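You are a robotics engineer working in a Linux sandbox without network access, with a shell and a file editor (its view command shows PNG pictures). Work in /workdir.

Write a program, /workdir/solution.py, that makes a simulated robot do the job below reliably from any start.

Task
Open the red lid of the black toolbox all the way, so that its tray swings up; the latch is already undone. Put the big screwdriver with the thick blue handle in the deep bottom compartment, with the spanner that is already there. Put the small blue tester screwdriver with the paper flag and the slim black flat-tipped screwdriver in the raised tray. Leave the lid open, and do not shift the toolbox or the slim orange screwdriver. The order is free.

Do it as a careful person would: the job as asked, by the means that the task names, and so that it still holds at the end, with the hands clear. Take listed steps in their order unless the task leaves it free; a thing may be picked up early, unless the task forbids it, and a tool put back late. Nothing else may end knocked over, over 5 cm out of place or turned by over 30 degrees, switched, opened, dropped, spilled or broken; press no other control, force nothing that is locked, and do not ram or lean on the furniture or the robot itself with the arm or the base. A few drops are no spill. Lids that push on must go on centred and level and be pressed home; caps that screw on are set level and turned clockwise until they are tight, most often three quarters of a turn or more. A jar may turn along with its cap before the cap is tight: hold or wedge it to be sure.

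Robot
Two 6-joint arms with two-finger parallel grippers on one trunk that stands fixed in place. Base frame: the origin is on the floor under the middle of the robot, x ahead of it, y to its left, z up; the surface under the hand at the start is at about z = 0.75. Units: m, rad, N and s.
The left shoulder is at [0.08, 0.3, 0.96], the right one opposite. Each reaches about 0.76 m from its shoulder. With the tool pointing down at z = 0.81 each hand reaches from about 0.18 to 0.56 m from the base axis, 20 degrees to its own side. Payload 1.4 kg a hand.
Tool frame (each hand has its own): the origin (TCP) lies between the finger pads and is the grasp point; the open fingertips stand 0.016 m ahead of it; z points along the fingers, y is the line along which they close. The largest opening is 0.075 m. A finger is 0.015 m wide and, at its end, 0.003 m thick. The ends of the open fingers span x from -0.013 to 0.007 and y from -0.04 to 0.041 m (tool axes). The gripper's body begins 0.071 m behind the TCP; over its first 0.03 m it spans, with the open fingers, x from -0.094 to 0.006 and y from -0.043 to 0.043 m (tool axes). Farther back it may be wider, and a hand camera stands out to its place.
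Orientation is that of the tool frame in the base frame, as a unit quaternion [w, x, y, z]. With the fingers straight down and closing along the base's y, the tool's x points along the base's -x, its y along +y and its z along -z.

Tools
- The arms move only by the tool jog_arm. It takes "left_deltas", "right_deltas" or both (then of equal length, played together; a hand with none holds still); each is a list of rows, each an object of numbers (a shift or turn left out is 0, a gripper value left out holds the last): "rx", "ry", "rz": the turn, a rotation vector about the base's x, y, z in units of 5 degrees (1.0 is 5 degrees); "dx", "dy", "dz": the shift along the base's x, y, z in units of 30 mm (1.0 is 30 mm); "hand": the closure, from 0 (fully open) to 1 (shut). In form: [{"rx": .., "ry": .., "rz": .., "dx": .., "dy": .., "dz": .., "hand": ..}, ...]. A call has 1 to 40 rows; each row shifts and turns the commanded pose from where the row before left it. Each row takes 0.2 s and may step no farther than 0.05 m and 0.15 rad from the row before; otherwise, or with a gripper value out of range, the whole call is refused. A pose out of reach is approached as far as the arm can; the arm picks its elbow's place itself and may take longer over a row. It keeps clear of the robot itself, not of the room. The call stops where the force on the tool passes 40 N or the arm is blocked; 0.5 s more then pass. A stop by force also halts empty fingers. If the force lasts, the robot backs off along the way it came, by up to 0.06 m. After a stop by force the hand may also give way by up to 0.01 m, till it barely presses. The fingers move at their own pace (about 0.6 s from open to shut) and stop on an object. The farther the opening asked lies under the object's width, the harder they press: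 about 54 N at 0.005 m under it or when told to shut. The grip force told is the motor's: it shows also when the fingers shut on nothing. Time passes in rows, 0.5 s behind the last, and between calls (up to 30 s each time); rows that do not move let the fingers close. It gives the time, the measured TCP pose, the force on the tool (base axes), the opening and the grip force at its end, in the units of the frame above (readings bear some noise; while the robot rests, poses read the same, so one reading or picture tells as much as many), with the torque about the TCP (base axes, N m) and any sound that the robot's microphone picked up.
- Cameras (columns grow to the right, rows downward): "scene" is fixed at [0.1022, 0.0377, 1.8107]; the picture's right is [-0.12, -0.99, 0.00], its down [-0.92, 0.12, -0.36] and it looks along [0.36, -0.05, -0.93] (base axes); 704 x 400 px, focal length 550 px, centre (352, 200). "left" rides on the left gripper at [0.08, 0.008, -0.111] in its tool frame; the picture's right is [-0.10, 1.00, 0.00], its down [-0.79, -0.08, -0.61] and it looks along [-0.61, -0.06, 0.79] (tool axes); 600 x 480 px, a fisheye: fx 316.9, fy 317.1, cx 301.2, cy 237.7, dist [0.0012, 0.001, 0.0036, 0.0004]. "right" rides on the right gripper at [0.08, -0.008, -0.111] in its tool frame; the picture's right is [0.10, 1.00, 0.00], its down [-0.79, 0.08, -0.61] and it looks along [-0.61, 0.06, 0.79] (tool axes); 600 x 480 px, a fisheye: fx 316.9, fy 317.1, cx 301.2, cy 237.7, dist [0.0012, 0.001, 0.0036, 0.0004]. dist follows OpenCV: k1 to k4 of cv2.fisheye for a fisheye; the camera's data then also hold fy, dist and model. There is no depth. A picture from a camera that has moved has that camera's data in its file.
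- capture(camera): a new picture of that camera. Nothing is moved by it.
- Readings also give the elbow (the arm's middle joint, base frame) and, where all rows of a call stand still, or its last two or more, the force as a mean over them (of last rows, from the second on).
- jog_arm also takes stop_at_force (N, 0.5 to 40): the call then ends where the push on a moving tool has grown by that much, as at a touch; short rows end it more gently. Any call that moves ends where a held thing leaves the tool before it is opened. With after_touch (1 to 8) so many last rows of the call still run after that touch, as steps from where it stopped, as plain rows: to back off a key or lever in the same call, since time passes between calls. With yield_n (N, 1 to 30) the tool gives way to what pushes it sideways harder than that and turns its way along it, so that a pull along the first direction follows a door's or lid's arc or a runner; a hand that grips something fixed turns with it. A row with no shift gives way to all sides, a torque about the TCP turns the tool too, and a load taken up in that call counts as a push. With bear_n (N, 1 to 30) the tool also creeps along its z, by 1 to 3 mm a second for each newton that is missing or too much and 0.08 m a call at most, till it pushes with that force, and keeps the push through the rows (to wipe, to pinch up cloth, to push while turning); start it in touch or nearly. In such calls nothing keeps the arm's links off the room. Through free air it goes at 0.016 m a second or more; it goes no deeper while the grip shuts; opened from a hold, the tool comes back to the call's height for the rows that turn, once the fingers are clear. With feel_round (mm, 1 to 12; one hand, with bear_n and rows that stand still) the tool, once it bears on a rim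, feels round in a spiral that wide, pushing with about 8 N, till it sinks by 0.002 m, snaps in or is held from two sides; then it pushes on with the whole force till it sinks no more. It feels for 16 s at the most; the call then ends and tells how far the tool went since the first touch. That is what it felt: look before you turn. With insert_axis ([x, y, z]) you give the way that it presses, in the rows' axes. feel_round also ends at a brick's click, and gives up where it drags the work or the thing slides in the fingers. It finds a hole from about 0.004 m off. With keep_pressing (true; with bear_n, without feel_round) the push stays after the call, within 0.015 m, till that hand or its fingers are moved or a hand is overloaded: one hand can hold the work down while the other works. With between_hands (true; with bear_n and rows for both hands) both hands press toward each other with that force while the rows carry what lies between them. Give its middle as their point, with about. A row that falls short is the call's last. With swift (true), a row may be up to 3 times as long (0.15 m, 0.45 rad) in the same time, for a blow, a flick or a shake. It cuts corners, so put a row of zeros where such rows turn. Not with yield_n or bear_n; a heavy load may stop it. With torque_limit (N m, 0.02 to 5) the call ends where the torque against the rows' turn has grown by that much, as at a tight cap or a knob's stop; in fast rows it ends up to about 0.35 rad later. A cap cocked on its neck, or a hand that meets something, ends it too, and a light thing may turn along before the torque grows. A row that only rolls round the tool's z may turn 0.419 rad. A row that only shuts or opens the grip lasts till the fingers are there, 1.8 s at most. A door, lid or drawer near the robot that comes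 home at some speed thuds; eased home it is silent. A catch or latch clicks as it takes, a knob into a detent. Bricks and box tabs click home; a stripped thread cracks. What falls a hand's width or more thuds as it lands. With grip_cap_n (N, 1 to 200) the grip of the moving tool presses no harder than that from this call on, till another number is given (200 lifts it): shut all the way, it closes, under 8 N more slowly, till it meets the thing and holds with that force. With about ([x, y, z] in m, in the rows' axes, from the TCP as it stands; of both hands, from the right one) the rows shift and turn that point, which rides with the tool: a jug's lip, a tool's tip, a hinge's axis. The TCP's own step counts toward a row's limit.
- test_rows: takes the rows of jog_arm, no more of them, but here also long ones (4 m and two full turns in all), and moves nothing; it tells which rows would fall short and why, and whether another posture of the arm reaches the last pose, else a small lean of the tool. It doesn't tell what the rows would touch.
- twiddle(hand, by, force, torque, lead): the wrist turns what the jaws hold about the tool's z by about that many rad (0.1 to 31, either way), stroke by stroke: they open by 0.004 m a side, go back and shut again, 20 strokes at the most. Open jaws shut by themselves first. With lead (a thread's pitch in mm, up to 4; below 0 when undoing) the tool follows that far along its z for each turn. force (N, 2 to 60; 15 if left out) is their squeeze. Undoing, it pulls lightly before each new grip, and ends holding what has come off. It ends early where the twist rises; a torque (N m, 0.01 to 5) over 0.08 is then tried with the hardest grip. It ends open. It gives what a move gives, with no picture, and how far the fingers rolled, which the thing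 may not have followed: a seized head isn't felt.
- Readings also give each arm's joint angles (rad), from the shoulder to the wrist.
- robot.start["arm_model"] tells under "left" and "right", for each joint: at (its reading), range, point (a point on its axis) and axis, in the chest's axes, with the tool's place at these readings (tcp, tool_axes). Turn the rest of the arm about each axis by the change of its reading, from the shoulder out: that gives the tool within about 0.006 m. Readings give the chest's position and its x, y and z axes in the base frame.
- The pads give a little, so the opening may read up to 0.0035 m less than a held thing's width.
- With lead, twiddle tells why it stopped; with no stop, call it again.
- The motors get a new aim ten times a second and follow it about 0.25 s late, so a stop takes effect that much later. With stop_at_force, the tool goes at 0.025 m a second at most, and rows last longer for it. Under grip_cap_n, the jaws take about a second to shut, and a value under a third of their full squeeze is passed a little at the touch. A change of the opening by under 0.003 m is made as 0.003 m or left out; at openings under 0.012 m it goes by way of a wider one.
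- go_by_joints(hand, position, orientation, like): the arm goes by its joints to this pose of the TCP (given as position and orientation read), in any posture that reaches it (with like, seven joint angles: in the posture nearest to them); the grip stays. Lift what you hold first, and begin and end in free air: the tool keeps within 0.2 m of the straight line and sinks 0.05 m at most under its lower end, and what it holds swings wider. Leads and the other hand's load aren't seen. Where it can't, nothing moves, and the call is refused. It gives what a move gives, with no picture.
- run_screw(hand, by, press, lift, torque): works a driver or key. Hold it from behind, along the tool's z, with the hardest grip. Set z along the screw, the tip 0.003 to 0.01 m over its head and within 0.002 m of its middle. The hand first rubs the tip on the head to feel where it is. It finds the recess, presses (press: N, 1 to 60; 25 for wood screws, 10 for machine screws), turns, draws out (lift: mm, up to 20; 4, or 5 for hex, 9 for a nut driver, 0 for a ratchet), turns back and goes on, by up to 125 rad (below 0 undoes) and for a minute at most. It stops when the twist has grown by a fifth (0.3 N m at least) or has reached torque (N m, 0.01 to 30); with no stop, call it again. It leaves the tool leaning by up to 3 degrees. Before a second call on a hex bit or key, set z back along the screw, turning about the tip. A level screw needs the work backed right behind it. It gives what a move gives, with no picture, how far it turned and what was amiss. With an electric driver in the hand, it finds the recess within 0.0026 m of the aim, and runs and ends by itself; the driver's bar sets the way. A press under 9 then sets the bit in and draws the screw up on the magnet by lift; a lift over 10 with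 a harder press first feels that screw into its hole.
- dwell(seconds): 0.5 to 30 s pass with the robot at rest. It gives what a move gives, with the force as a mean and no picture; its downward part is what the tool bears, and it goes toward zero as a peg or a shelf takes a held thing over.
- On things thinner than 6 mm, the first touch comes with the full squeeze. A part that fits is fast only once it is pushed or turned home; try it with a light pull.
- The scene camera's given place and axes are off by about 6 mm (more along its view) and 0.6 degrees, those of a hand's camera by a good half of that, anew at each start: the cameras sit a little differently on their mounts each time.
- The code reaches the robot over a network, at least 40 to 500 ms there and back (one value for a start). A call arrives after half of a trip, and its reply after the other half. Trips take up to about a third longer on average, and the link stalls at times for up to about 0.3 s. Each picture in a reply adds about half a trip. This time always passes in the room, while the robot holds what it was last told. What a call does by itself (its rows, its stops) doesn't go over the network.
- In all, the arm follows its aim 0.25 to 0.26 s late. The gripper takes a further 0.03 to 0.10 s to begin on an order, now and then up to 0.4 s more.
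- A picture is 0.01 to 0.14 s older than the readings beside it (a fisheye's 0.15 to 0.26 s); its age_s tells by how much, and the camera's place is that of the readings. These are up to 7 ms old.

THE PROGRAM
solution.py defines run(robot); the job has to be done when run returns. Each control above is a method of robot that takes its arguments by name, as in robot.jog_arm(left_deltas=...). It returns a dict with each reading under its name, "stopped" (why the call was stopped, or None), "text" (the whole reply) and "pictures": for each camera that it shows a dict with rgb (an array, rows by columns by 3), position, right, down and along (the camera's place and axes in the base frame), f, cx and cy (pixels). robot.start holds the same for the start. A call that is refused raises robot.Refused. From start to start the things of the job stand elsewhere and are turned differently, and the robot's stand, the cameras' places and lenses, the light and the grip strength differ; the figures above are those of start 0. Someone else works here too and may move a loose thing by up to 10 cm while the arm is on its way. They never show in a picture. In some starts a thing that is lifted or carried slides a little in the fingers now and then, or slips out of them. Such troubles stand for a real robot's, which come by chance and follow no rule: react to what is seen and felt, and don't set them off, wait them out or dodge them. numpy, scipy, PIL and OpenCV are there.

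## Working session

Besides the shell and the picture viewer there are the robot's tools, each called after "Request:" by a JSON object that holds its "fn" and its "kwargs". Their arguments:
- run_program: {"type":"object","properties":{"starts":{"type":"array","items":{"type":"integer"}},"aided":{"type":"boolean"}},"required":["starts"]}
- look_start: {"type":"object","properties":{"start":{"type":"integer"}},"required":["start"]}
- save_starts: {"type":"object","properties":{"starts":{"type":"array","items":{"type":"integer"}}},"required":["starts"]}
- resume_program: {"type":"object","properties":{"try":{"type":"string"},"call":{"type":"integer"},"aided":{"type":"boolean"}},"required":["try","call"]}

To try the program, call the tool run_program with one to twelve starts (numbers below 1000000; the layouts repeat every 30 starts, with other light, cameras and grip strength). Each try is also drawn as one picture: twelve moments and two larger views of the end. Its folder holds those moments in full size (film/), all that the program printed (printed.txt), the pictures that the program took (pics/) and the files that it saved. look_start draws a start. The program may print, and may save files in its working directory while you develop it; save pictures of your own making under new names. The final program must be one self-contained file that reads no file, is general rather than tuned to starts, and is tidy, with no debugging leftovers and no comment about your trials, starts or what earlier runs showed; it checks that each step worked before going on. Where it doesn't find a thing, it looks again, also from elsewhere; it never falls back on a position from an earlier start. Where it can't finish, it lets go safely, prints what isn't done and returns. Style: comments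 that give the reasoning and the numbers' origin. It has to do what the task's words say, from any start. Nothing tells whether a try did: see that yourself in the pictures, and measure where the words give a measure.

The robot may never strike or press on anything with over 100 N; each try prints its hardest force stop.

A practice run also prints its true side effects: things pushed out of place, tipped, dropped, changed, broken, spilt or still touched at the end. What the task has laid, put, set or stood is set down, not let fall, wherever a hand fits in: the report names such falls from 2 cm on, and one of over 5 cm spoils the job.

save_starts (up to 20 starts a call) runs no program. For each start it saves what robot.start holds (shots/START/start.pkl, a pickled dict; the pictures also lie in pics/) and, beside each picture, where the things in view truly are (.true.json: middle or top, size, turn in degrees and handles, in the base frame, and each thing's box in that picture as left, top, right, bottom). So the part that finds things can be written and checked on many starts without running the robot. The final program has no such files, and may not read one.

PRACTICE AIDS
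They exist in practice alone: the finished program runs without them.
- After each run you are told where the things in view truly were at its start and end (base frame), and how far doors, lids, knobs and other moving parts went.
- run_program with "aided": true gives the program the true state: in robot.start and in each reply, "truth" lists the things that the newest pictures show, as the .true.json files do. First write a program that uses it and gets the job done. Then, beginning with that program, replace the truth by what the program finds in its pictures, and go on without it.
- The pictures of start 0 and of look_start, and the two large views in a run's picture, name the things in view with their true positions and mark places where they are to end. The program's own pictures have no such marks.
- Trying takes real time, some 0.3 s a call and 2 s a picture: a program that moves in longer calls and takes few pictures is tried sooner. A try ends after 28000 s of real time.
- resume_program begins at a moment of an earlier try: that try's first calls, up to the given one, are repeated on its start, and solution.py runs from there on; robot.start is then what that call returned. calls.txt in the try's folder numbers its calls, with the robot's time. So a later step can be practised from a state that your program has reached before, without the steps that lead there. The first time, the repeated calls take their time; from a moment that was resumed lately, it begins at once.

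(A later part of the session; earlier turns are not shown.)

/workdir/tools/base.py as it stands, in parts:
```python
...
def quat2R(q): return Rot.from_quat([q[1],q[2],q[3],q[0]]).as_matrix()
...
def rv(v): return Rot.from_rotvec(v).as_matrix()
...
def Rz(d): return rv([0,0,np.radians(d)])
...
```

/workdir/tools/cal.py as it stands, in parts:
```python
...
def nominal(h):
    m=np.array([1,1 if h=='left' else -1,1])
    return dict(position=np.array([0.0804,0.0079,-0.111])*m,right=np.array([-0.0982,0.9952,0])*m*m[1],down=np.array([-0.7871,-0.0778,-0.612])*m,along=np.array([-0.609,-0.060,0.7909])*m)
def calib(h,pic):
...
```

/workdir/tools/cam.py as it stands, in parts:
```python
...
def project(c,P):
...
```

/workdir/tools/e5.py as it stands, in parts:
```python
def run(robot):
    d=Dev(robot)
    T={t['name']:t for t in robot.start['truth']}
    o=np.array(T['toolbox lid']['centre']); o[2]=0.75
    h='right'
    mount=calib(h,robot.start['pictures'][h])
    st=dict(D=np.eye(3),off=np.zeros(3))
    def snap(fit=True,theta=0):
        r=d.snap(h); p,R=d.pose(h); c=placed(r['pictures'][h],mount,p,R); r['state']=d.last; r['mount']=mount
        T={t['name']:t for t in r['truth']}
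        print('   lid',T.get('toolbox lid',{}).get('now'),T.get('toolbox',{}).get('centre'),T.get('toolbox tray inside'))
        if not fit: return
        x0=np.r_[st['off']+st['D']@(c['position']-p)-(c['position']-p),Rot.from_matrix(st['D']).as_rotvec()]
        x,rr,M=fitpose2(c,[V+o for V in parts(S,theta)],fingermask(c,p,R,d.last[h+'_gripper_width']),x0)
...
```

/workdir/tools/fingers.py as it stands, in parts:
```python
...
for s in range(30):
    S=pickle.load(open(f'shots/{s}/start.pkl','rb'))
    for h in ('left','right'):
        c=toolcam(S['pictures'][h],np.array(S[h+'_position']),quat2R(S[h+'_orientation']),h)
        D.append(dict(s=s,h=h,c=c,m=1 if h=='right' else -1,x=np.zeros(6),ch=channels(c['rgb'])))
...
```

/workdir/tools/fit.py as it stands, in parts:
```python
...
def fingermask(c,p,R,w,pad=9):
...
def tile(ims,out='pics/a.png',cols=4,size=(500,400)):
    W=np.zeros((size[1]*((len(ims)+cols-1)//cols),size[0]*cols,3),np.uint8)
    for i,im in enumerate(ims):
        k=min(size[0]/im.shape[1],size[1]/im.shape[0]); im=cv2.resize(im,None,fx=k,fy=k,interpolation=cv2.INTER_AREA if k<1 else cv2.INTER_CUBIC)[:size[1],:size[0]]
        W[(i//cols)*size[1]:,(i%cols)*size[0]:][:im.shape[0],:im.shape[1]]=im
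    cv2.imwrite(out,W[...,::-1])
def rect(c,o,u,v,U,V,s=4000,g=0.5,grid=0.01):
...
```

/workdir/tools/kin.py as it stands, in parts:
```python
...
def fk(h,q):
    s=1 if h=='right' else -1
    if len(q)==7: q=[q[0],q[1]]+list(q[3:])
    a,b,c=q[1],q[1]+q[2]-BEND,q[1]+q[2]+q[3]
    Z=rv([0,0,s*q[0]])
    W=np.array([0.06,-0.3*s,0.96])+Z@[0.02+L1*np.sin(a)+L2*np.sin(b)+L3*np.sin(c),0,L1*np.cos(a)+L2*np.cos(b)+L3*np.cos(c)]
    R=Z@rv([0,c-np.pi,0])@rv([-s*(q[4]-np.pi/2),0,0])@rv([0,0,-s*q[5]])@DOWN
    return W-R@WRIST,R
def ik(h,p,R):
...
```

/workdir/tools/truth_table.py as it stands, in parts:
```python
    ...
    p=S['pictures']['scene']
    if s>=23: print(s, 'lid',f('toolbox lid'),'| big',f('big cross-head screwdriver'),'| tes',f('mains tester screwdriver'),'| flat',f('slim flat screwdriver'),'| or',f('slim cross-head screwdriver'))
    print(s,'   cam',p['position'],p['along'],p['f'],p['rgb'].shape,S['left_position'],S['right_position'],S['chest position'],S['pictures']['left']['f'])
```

View /workdir/pics/a.png

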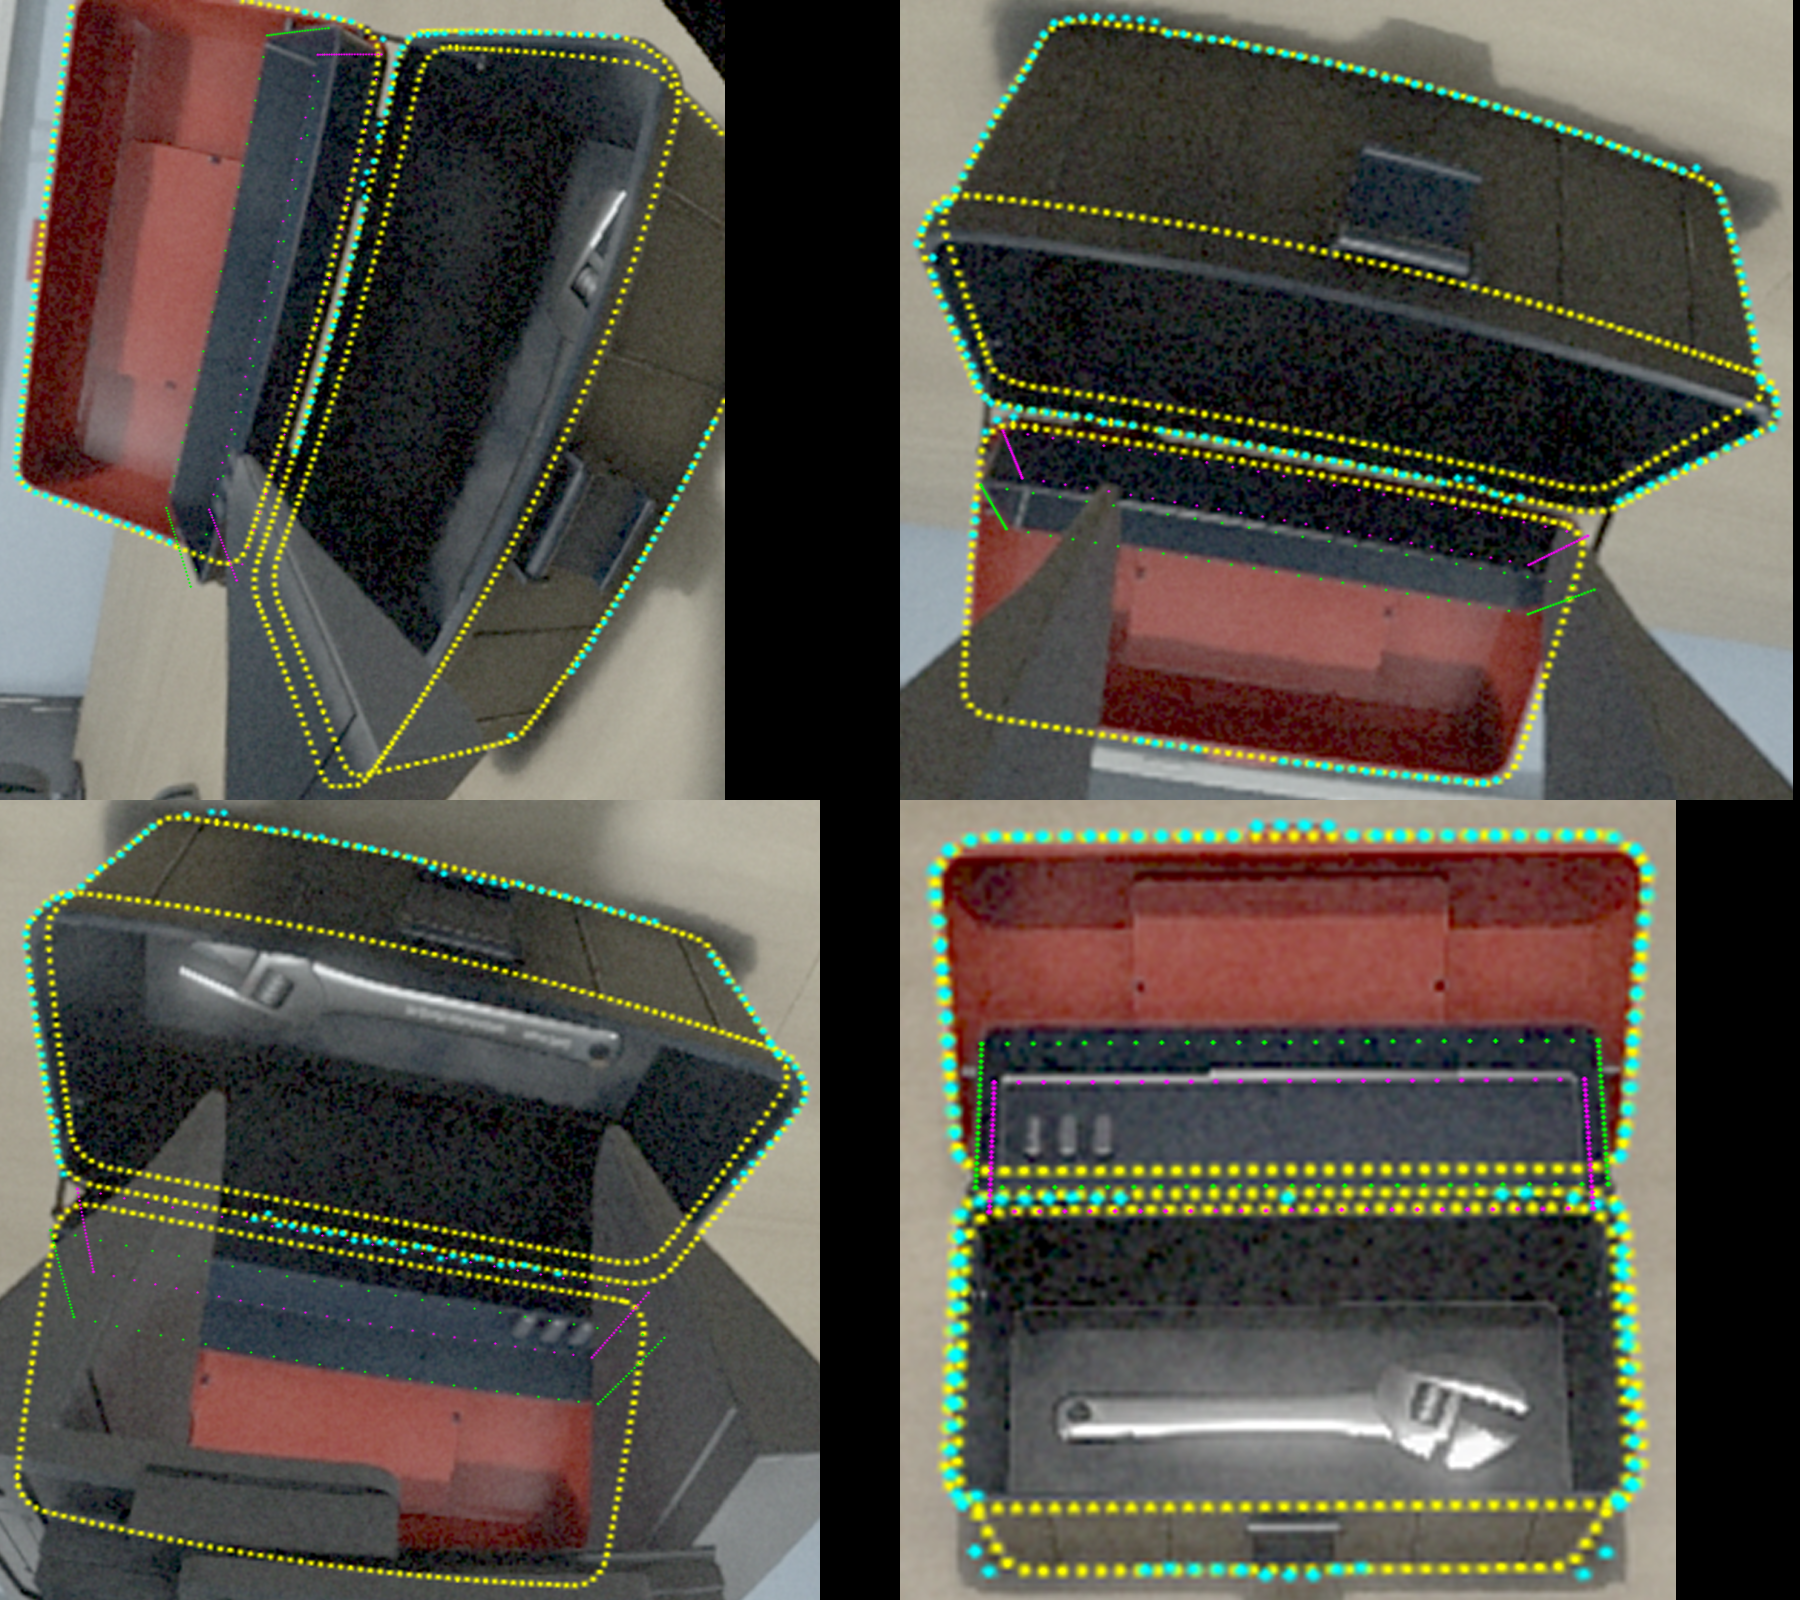

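```bash
cd /workdir; cat > /tmp/lag.py <<'E'
import sys,re,glob
sys.path.insert(0,'tools')
from kin import *
for run in ('008_start0','006_start12','006_start39'):
    prev={}
    print(run)
    for l in open(f'runs/{run}/printed.txt'):
        m=re.match(r'(\w+) t \S+ cmd \[(.*?)\] err mm \[(.*?)\] deg \[(.*?)\] F \[(.*?)\] w \S+ \[(.*?)\]',l)
        if not m: continue
        h=m[1]; e=np.array(m[3].split(),float)/1e3; w=np.radians(np.array(m[4].split(),float)); q=np.array(eval(m[6]))
        p,R=fk(h,q); qm=ik(h,p,R)[0]; qc=ik(h,p-e,rv(-w)@R)[0]
        dq=qm-prev.get(h,qm); prev[h]=qm
        print(h[0],' '.join(f"{a*1e3:6.1f}{'+' if b>0.0015 else '-' if b<-0.0015 else ' '}" for a,b in zip(qc-qm,dq)),'|',qm.round(2))
E
python3 /tmp/lag.py
```

```text
008_start0
r   -5.0     5.4    -7.0     1.5    -3.5     1.3  | [ 1.04  0.83  2.14 -1.26  2.75 -1.44]
r   -3.3-   11.6+  -10.4-   10.7+    1.0-    8.5+ | [ 1.02  0.85  2.06 -1.19  2.74 -1.38]
r   -5.3-   10.8+  -10.4-    8.7+    2.0     9.9+ | [ 1.02  0.87  2.05 -1.18  2.74 -1.38]
r   -3.1-    9.0+   -7.3-   10.0-   -3.4-    1.9- | [ 0.98  0.89  2.01 -1.18  2.72 -1.38]
r   -3.4   -15.7-    1.9+   -7.4+   -9.4-   -3.3- | [ 0.98  0.84  2.01 -1.11  2.71 -1.39]
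r   -8.8-  -16.5-  -14.5-   -6.6+   -7.1-   -8.2- | [ 0.95  0.8   1.99 -1.05  2.68 -1.4 ]
r   -8.8-  -17.0-  -14.0-    2.3+  -11.6-   -4.2- | [ 0.92  0.73  1.93 -0.93  2.66 -1.41]
r   -9.5-  -14.7-   -2.7-    6.3+   -6.9-   -2.9- | [ 0.86  0.71  1.8  -0.81  2.6  -1.42]
r   -3.9-   12.5+   -5.4-   -1.6+   -8.0-   -1.5- | [ 0.81  0.73  1.67 -0.73  2.55 -1.44]
r   -3.9-   15.1+  -10.2-    0.5+   -5.9-   -3.7- | [ 0.76  0.8   1.55 -0.68  2.5  -1.44]
r   -2.2-   14.6+   -9.3-    2.9+   -4.3-   -3.7- | [ 0.72  0.88  1.4  -0.62  2.46 -1.45]
r   -2.0-   14.1+  -10.3-    7.5+   -2.3-   -1.6- | [ 0.69  0.96  1.26 -0.57  2.43 -1.45]
r   -2.0-    6.6+    2.4-    1.5+   -6.2-   -2.5- | [ 0.67  1.05  1.13 -0.53  2.41 -1.45]
r   -2.3-   11.1+   -8.5-    8.1+   -2.5-   -2.4- | [ 0.65  1.14  0.98 -0.47  2.38 -1.46]
r    4.4+  -16.5-    8.6+  -10.0-    6.1+    6.9+ | [ 0.93  0.61  1.94 -0.83  2.66 -1.41]
r   -3.7-  -10.7-   -3.6-    2.3+   -4.8-    5.3+ | [0.78 0.29 1.76 0.49 2.09 0.6 ]
r   -4.1-   32.2+  -52.2-   32.8+   -4.3-   -0.7- | [0.58 0.9  0.63 1.39 1.72 0.56]
r   -0.8-   -4.9-   -2.5+    0.1-   -3.8-   -0.3- | [0.05 0.15 1.78 0.96 1.59 0.05]
006_start12
r    1.8    -6.8   -15.7     8.5    -0.0    -0.3  | [-0.    0.43  1.38  1.34  1.58 -0.  ]
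r    6.7+    6.3-   -9.1+   -7.4-   -2.4-   -5.7- | [ 0.39  0.37  1.43  1.01  1.53 -0.11]
r   66.2+  133.3+ -122.8-  217.0+   39.0+  280.1+ | [0.53 0.99 0.36 1.42 1.63 0.31]
r   65.0+  368.3- -681.8+  384.6-   61.1+  282.4- | [0.53 0.77 0.92 0.93 1.79 0.25]
r   88.4-  134.7+  -77.8-  391.2+   62.6- -287.2- | [ 0.47  1.03  0.32  1.35  1.51 -0.55]
r  -27.0-   19.1+ -209.8+  340.3-  -95.8+ 1204.9+ | [0.47 1.09 0.45 1.3  1.74 0.46]
r  -21.4+   67.0- -407.1+  510.7-   89.3+ 1270.9- | [ 0.84  0.37  1.86  0.14  2.02 -0.62]
r  -25.1+    7.9+ -340.4+  520.5-   83.9+ 1284.9+ | [ 0.88  0.44  2.06 -0.12  2.05 -0.6 ]
r  -34.7-  -21.8+ -301.7+  548.4-   65.3+ 1281.2- | [ 0.87  0.55  2.06 -0.29  2.06 -0.61]
r  -10.2+ -227.4+ -183.7+  643.1-  125.6+ 1372.1- | [ 1.04  0.58  2.36 -0.98  2.39 -0.85]
r   77.6- -207.6- -280.9+  551.5+  249.0- 1227.6- | [ 0.43  0.04  2.86 -0.86  1.24 -1.28]
r   24.4-  235.5+ -714.8-  638.1+  148.8-  983.9- | [ 0.    0.21  2.28  0.14  0.7  -2.05]
r   22.7   157.5+ -679.4-  680.9-  148.1   977.1  | [ 0.    0.42  2.25 -0.03  0.7  -2.05]
r -185.5+  326.9- -696.1-  542.0+  -84.7+  900.2+ | [ 0.32  0.39  1.87  0.71  1.66 -0.76]
r -106.8-  451.2- -573.4+  312.4+   11.8-  968.2- | [-0.24 -0.35  2.35  0.94  1.57 -1.31]
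l   -0.8    -5.6   -20.3    11.9    -0.0    -0.9  | [ 0.01  0.43  1.39  1.33  1.58 -0.  ]
l    2.0+   -5.6-   -4.3+    2.1-   -3.9-   -5.7- | [ 0.35  0.35  1.46  0.99  1.52 -0.16]
l   56.4+  149.9+ -209.8-  136.6+   31.0+  231.9+ | [0.5  0.96 0.45 1.51 1.63 0.32]
l   56.9   376.6- -707.8+  406.1-   49.5+  229.3- | [0.5  0.75 0.95 0.91 1.79 0.27]
l   78.8-  118.3+  -89.8-  261.0+   56.0- -333.5- | [ 0.45  1.03  0.33  1.49  1.51 -0.53]
l  -38.3-   54.4+ -103.8+  143.6+ -178.3+  751.2+ | [0.44 1.04 0.34 1.5  1.82 0.87]
l  -62.8+  159.5- -373.6+  392.7-  -65.1+  825.5- | [ 0.85  0.21  1.92  0.22  2.16 -0.21]
l  -64.6+  123.1+ -324.2+  396.6-  -64.0+  836.7+ | [ 0.88  0.26  2.13 -0.05  2.18 -0.19]
l  -68.4-   96.1+ -313.4+  418.1-  -71.2-  826.3- | [ 0.87  0.38  2.17 -0.21  2.18 -0.19]
l  -60.9+  -92.0+ -221.8+  596.4-  -35.7+  968.1- | [ 1.06  0.39  2.49 -0.99  2.52 -0.48]
l   56.4-  100.6- -308.7+  375.5+  149.5-  750.4- | [ 0.37 -0.32  2.92 -0.66  1.26 -0.84]
l  140.9-  143.6+ -318.8-   66.1+  222.5-  916.8- | [-0.17  0.32  1.86  0.77  0.61 -2.05]
l  136.3+  127.3+ -310.2    91.7-  226.0   908.0+ | [-0.16  0.46  1.86  0.61  0.61 -2.04]
l  -11.3+  341.8- -524.7-  386.4+   25.6+  728.8+ | [ 0.1   0.36  1.72  0.86  1.55 -0.64]
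l   97.5-  279.5- -273.5+  157.8+  113.4-  827.6- | [-0.44 -0.18  2.05  1.1   1.46 -1.18]
006_start39
r   -0.6   -18.7    -3.0     1.7    -0.1    -0.5  | [-0.    0.44  1.38  1.35  1.56 -0.01]
r   -4.5+  -17.8-   17.7+  -13.2-    0.2-   -8.9- | [ 0.44  0.18  1.67  0.96  1.54 -0.08]
r   23.4+  155.8+ -267.8-  136.7+   12.6+  112.1+ | [0.61 0.92 0.51 1.55 1.66 0.52]
r   21.7   211.6- -430.7+  229.1-   22.0+  101.1- | [0.61 0.73 0.98 0.98 1.85 0.47]
r   35.1-  126.5+ -157.8-  228.0+   16.5- -303.4- | [ 0.56  0.99  0.4   1.55  1.56 -0.49]
r  -40.8-  -95.1-  156.1+ -172.5- -136.0+  -94.3+ | [0.51 0.83 0.75 1.52 1.78 1.78]
r  -57.0+   40.2- -136.2+  126.6- -176.6+  -61.9- | [0.96 0.24 1.8  0.53 2.34 0.8 ]
r  -59.4+   27.5+  -97.8+  101.2- -179.2+  -62.6+ | [1.01 0.28 2.   0.3  2.36 0.84]
r  -66.3-   20.7+  -96.8+  112.9- -189.8   -67.3- | [1.   0.37 2.06 0.13 2.36 0.82]
r  -54.7+  -70.5-  -73.8+  256.8- -182.6+   41.5- | [ 1.22  0.31  2.37 -0.48  2.79  0.63]
r  -41.3-   55.5- -173.4+  279.6- -115.5-  -54.8- | [ 0.64 -0.49  2.92 -0.5   1.68  0.05]
r   76.9-   92.5+ -197.2-  228.9+  118.8-  -80.5- | [-0.08  0.15  2.03  0.5   0.72 -1.02]
r   77.5    73.7+ -176.9+  234.8-  120.1   -79.0  | [-0.08  0.31  2.04  0.34  0.72 -1.02]
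r  -15.6+  166.8+ -227.1-  205.8+  -92.7+  -46.9+ | [0.14 0.31 1.77 0.91 1.66 0.18]
r   29.1-  146.0- -147.8+  164.0+  -23.4-  -15.7- | [-0.38 -0.04  1.93  1.1   1.59 -0.33]
l    2.1   -11.6   -16.7    10.3    -0.1     2.0  | [ 0.    0.44  1.35  1.38  1.58 -0.01]
l    0.5+   -8.3-    6.3+   -7.0-    2.4-   -8.3- | [ 0.43  0.17  1.69  0.95  1.54 -0.08]
l   23.0+  140.1+ -258.8-  134.3+   12.9+  107.2+ | [0.61 0.94 0.5  1.55 1.66 0.52]
l   21.1+  219.0- -444.4+  246.0-   19.1+   98.7- | [0.62 0.73 0.99 0.97 1.86 0.47]
l   34.8-   81.6+ -141.8-  208.5+   12.7- -303.3- | [ 0.56  1.04  0.38  1.57  1.56 -0.49]
l  -39.5-  -89.7-  142.6+ -174.0- -136.7+ -144.3+ | [0.51 0.83 0.75 1.53 1.78 1.83]
l  -55.1+   40.2- -133.6+  106.4- -184.7+ -123.1- | [0.96 0.24 1.8  0.54 2.35 0.86]
l  -59.6+   27.1+ -105.6+   93.6- -189.0+ -125.1+ | [1.01 0.28 2.01 0.31 2.37 0.91]
l  -62.3-   18.8+  -92.0+  100.3- -198.2  -129.9- | [0.99 0.37 2.06 0.14 2.37 0.89]
l  -51.0+  -71.4-  -75.6+  231.7- -192.0+  -29.9- | [ 1.21  0.32  2.37 -0.46  2.8   0.7 ]
l  -41.6-   46.5- -178.4+  291.0- -126.2- -110.8- | [ 0.64 -0.48  2.92 -0.51  1.69  0.11]
l   78.3-   89.9+ -199.1-  238.1+  115.3- -133.3- | [-0.08  0.16  2.03  0.5   0.73 -0.97]
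l   73.4+   69.7+ -173.7+  246.4-  114.4  -132.6+ | [-0.08  0.31  2.04  0.32  0.73 -0.97]
l   -9.7+  163.0+ -225.4-  202.8+ -101.1+  -93.2+ | [0.14 0.32 1.77 0.91 1.67 0.22]
l   37.1-  159.1- -164.1+  175.2+  -28.4-  -57.8- | [-0.37 -0.06  1.92  1.12  1.61 -0.29]
```

```bash
cd /workdir; cat > /tmp/t1.py <<'E'
import sys,pickle
sys.path.insert(0,'tools')
from cal import *
L=pickle.load(open('/tmp/L.pkl','rb'))
names=['big cross-head screwdriver','mains tester screwdriver','slim flat screwdriver']
cand={n:[] for n in names}
for s in range(30):
    St=pickle.load(open(f'shots/{s}/start.pkl','rb'))
    for h in ('left','right'):
        c=St['pictures'][h]; free=fingermask(c,np.array(St[h+'_position']),quat2R(St[h+'_orientation']),0.075)
        for n in names:
            if n not in L[s]: continue
            t=L[s][n]; u=Rz(t['yaw'])[:,0]; P=np.array(t['centre'])+np.linspace(-0.08,0.08,9)[:,None]*u
            uv=project(c,P).astype(int)
            if (uv<5).any() or (uv>[595,475]).any() or not free[uv[:,1],uv[:,0]].all(): continue
            cand[n].append((np.linalg.norm(c['position']-t['centre']),s,h,c,t))
ims=[]
for k in range(7):
  for n in names:
    cand[n].sort(key=lambda a:a[0])
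    if k>=len(cand[n]): ims.append(np.zeros((10,10,3),np.uint8)); continue
    d,s,h,c,t=cand[n][k]; R=Rz(t['yaw'])
    im=rect(c,t['centre'],R[:,0],-R[:,1],(-0.1,0.1),(-0.035,0.035),s=3000,g=0.7,grid=0.02); cv2.putText(im,f'{s} {h} {d:.2f}',(450,200),0,0.5,(255,255,255)); ims.append(im)
tile(ims,cols=3,size=(600,212))
E
python3 /tmp/t1.py
```

```text
(no output)
```

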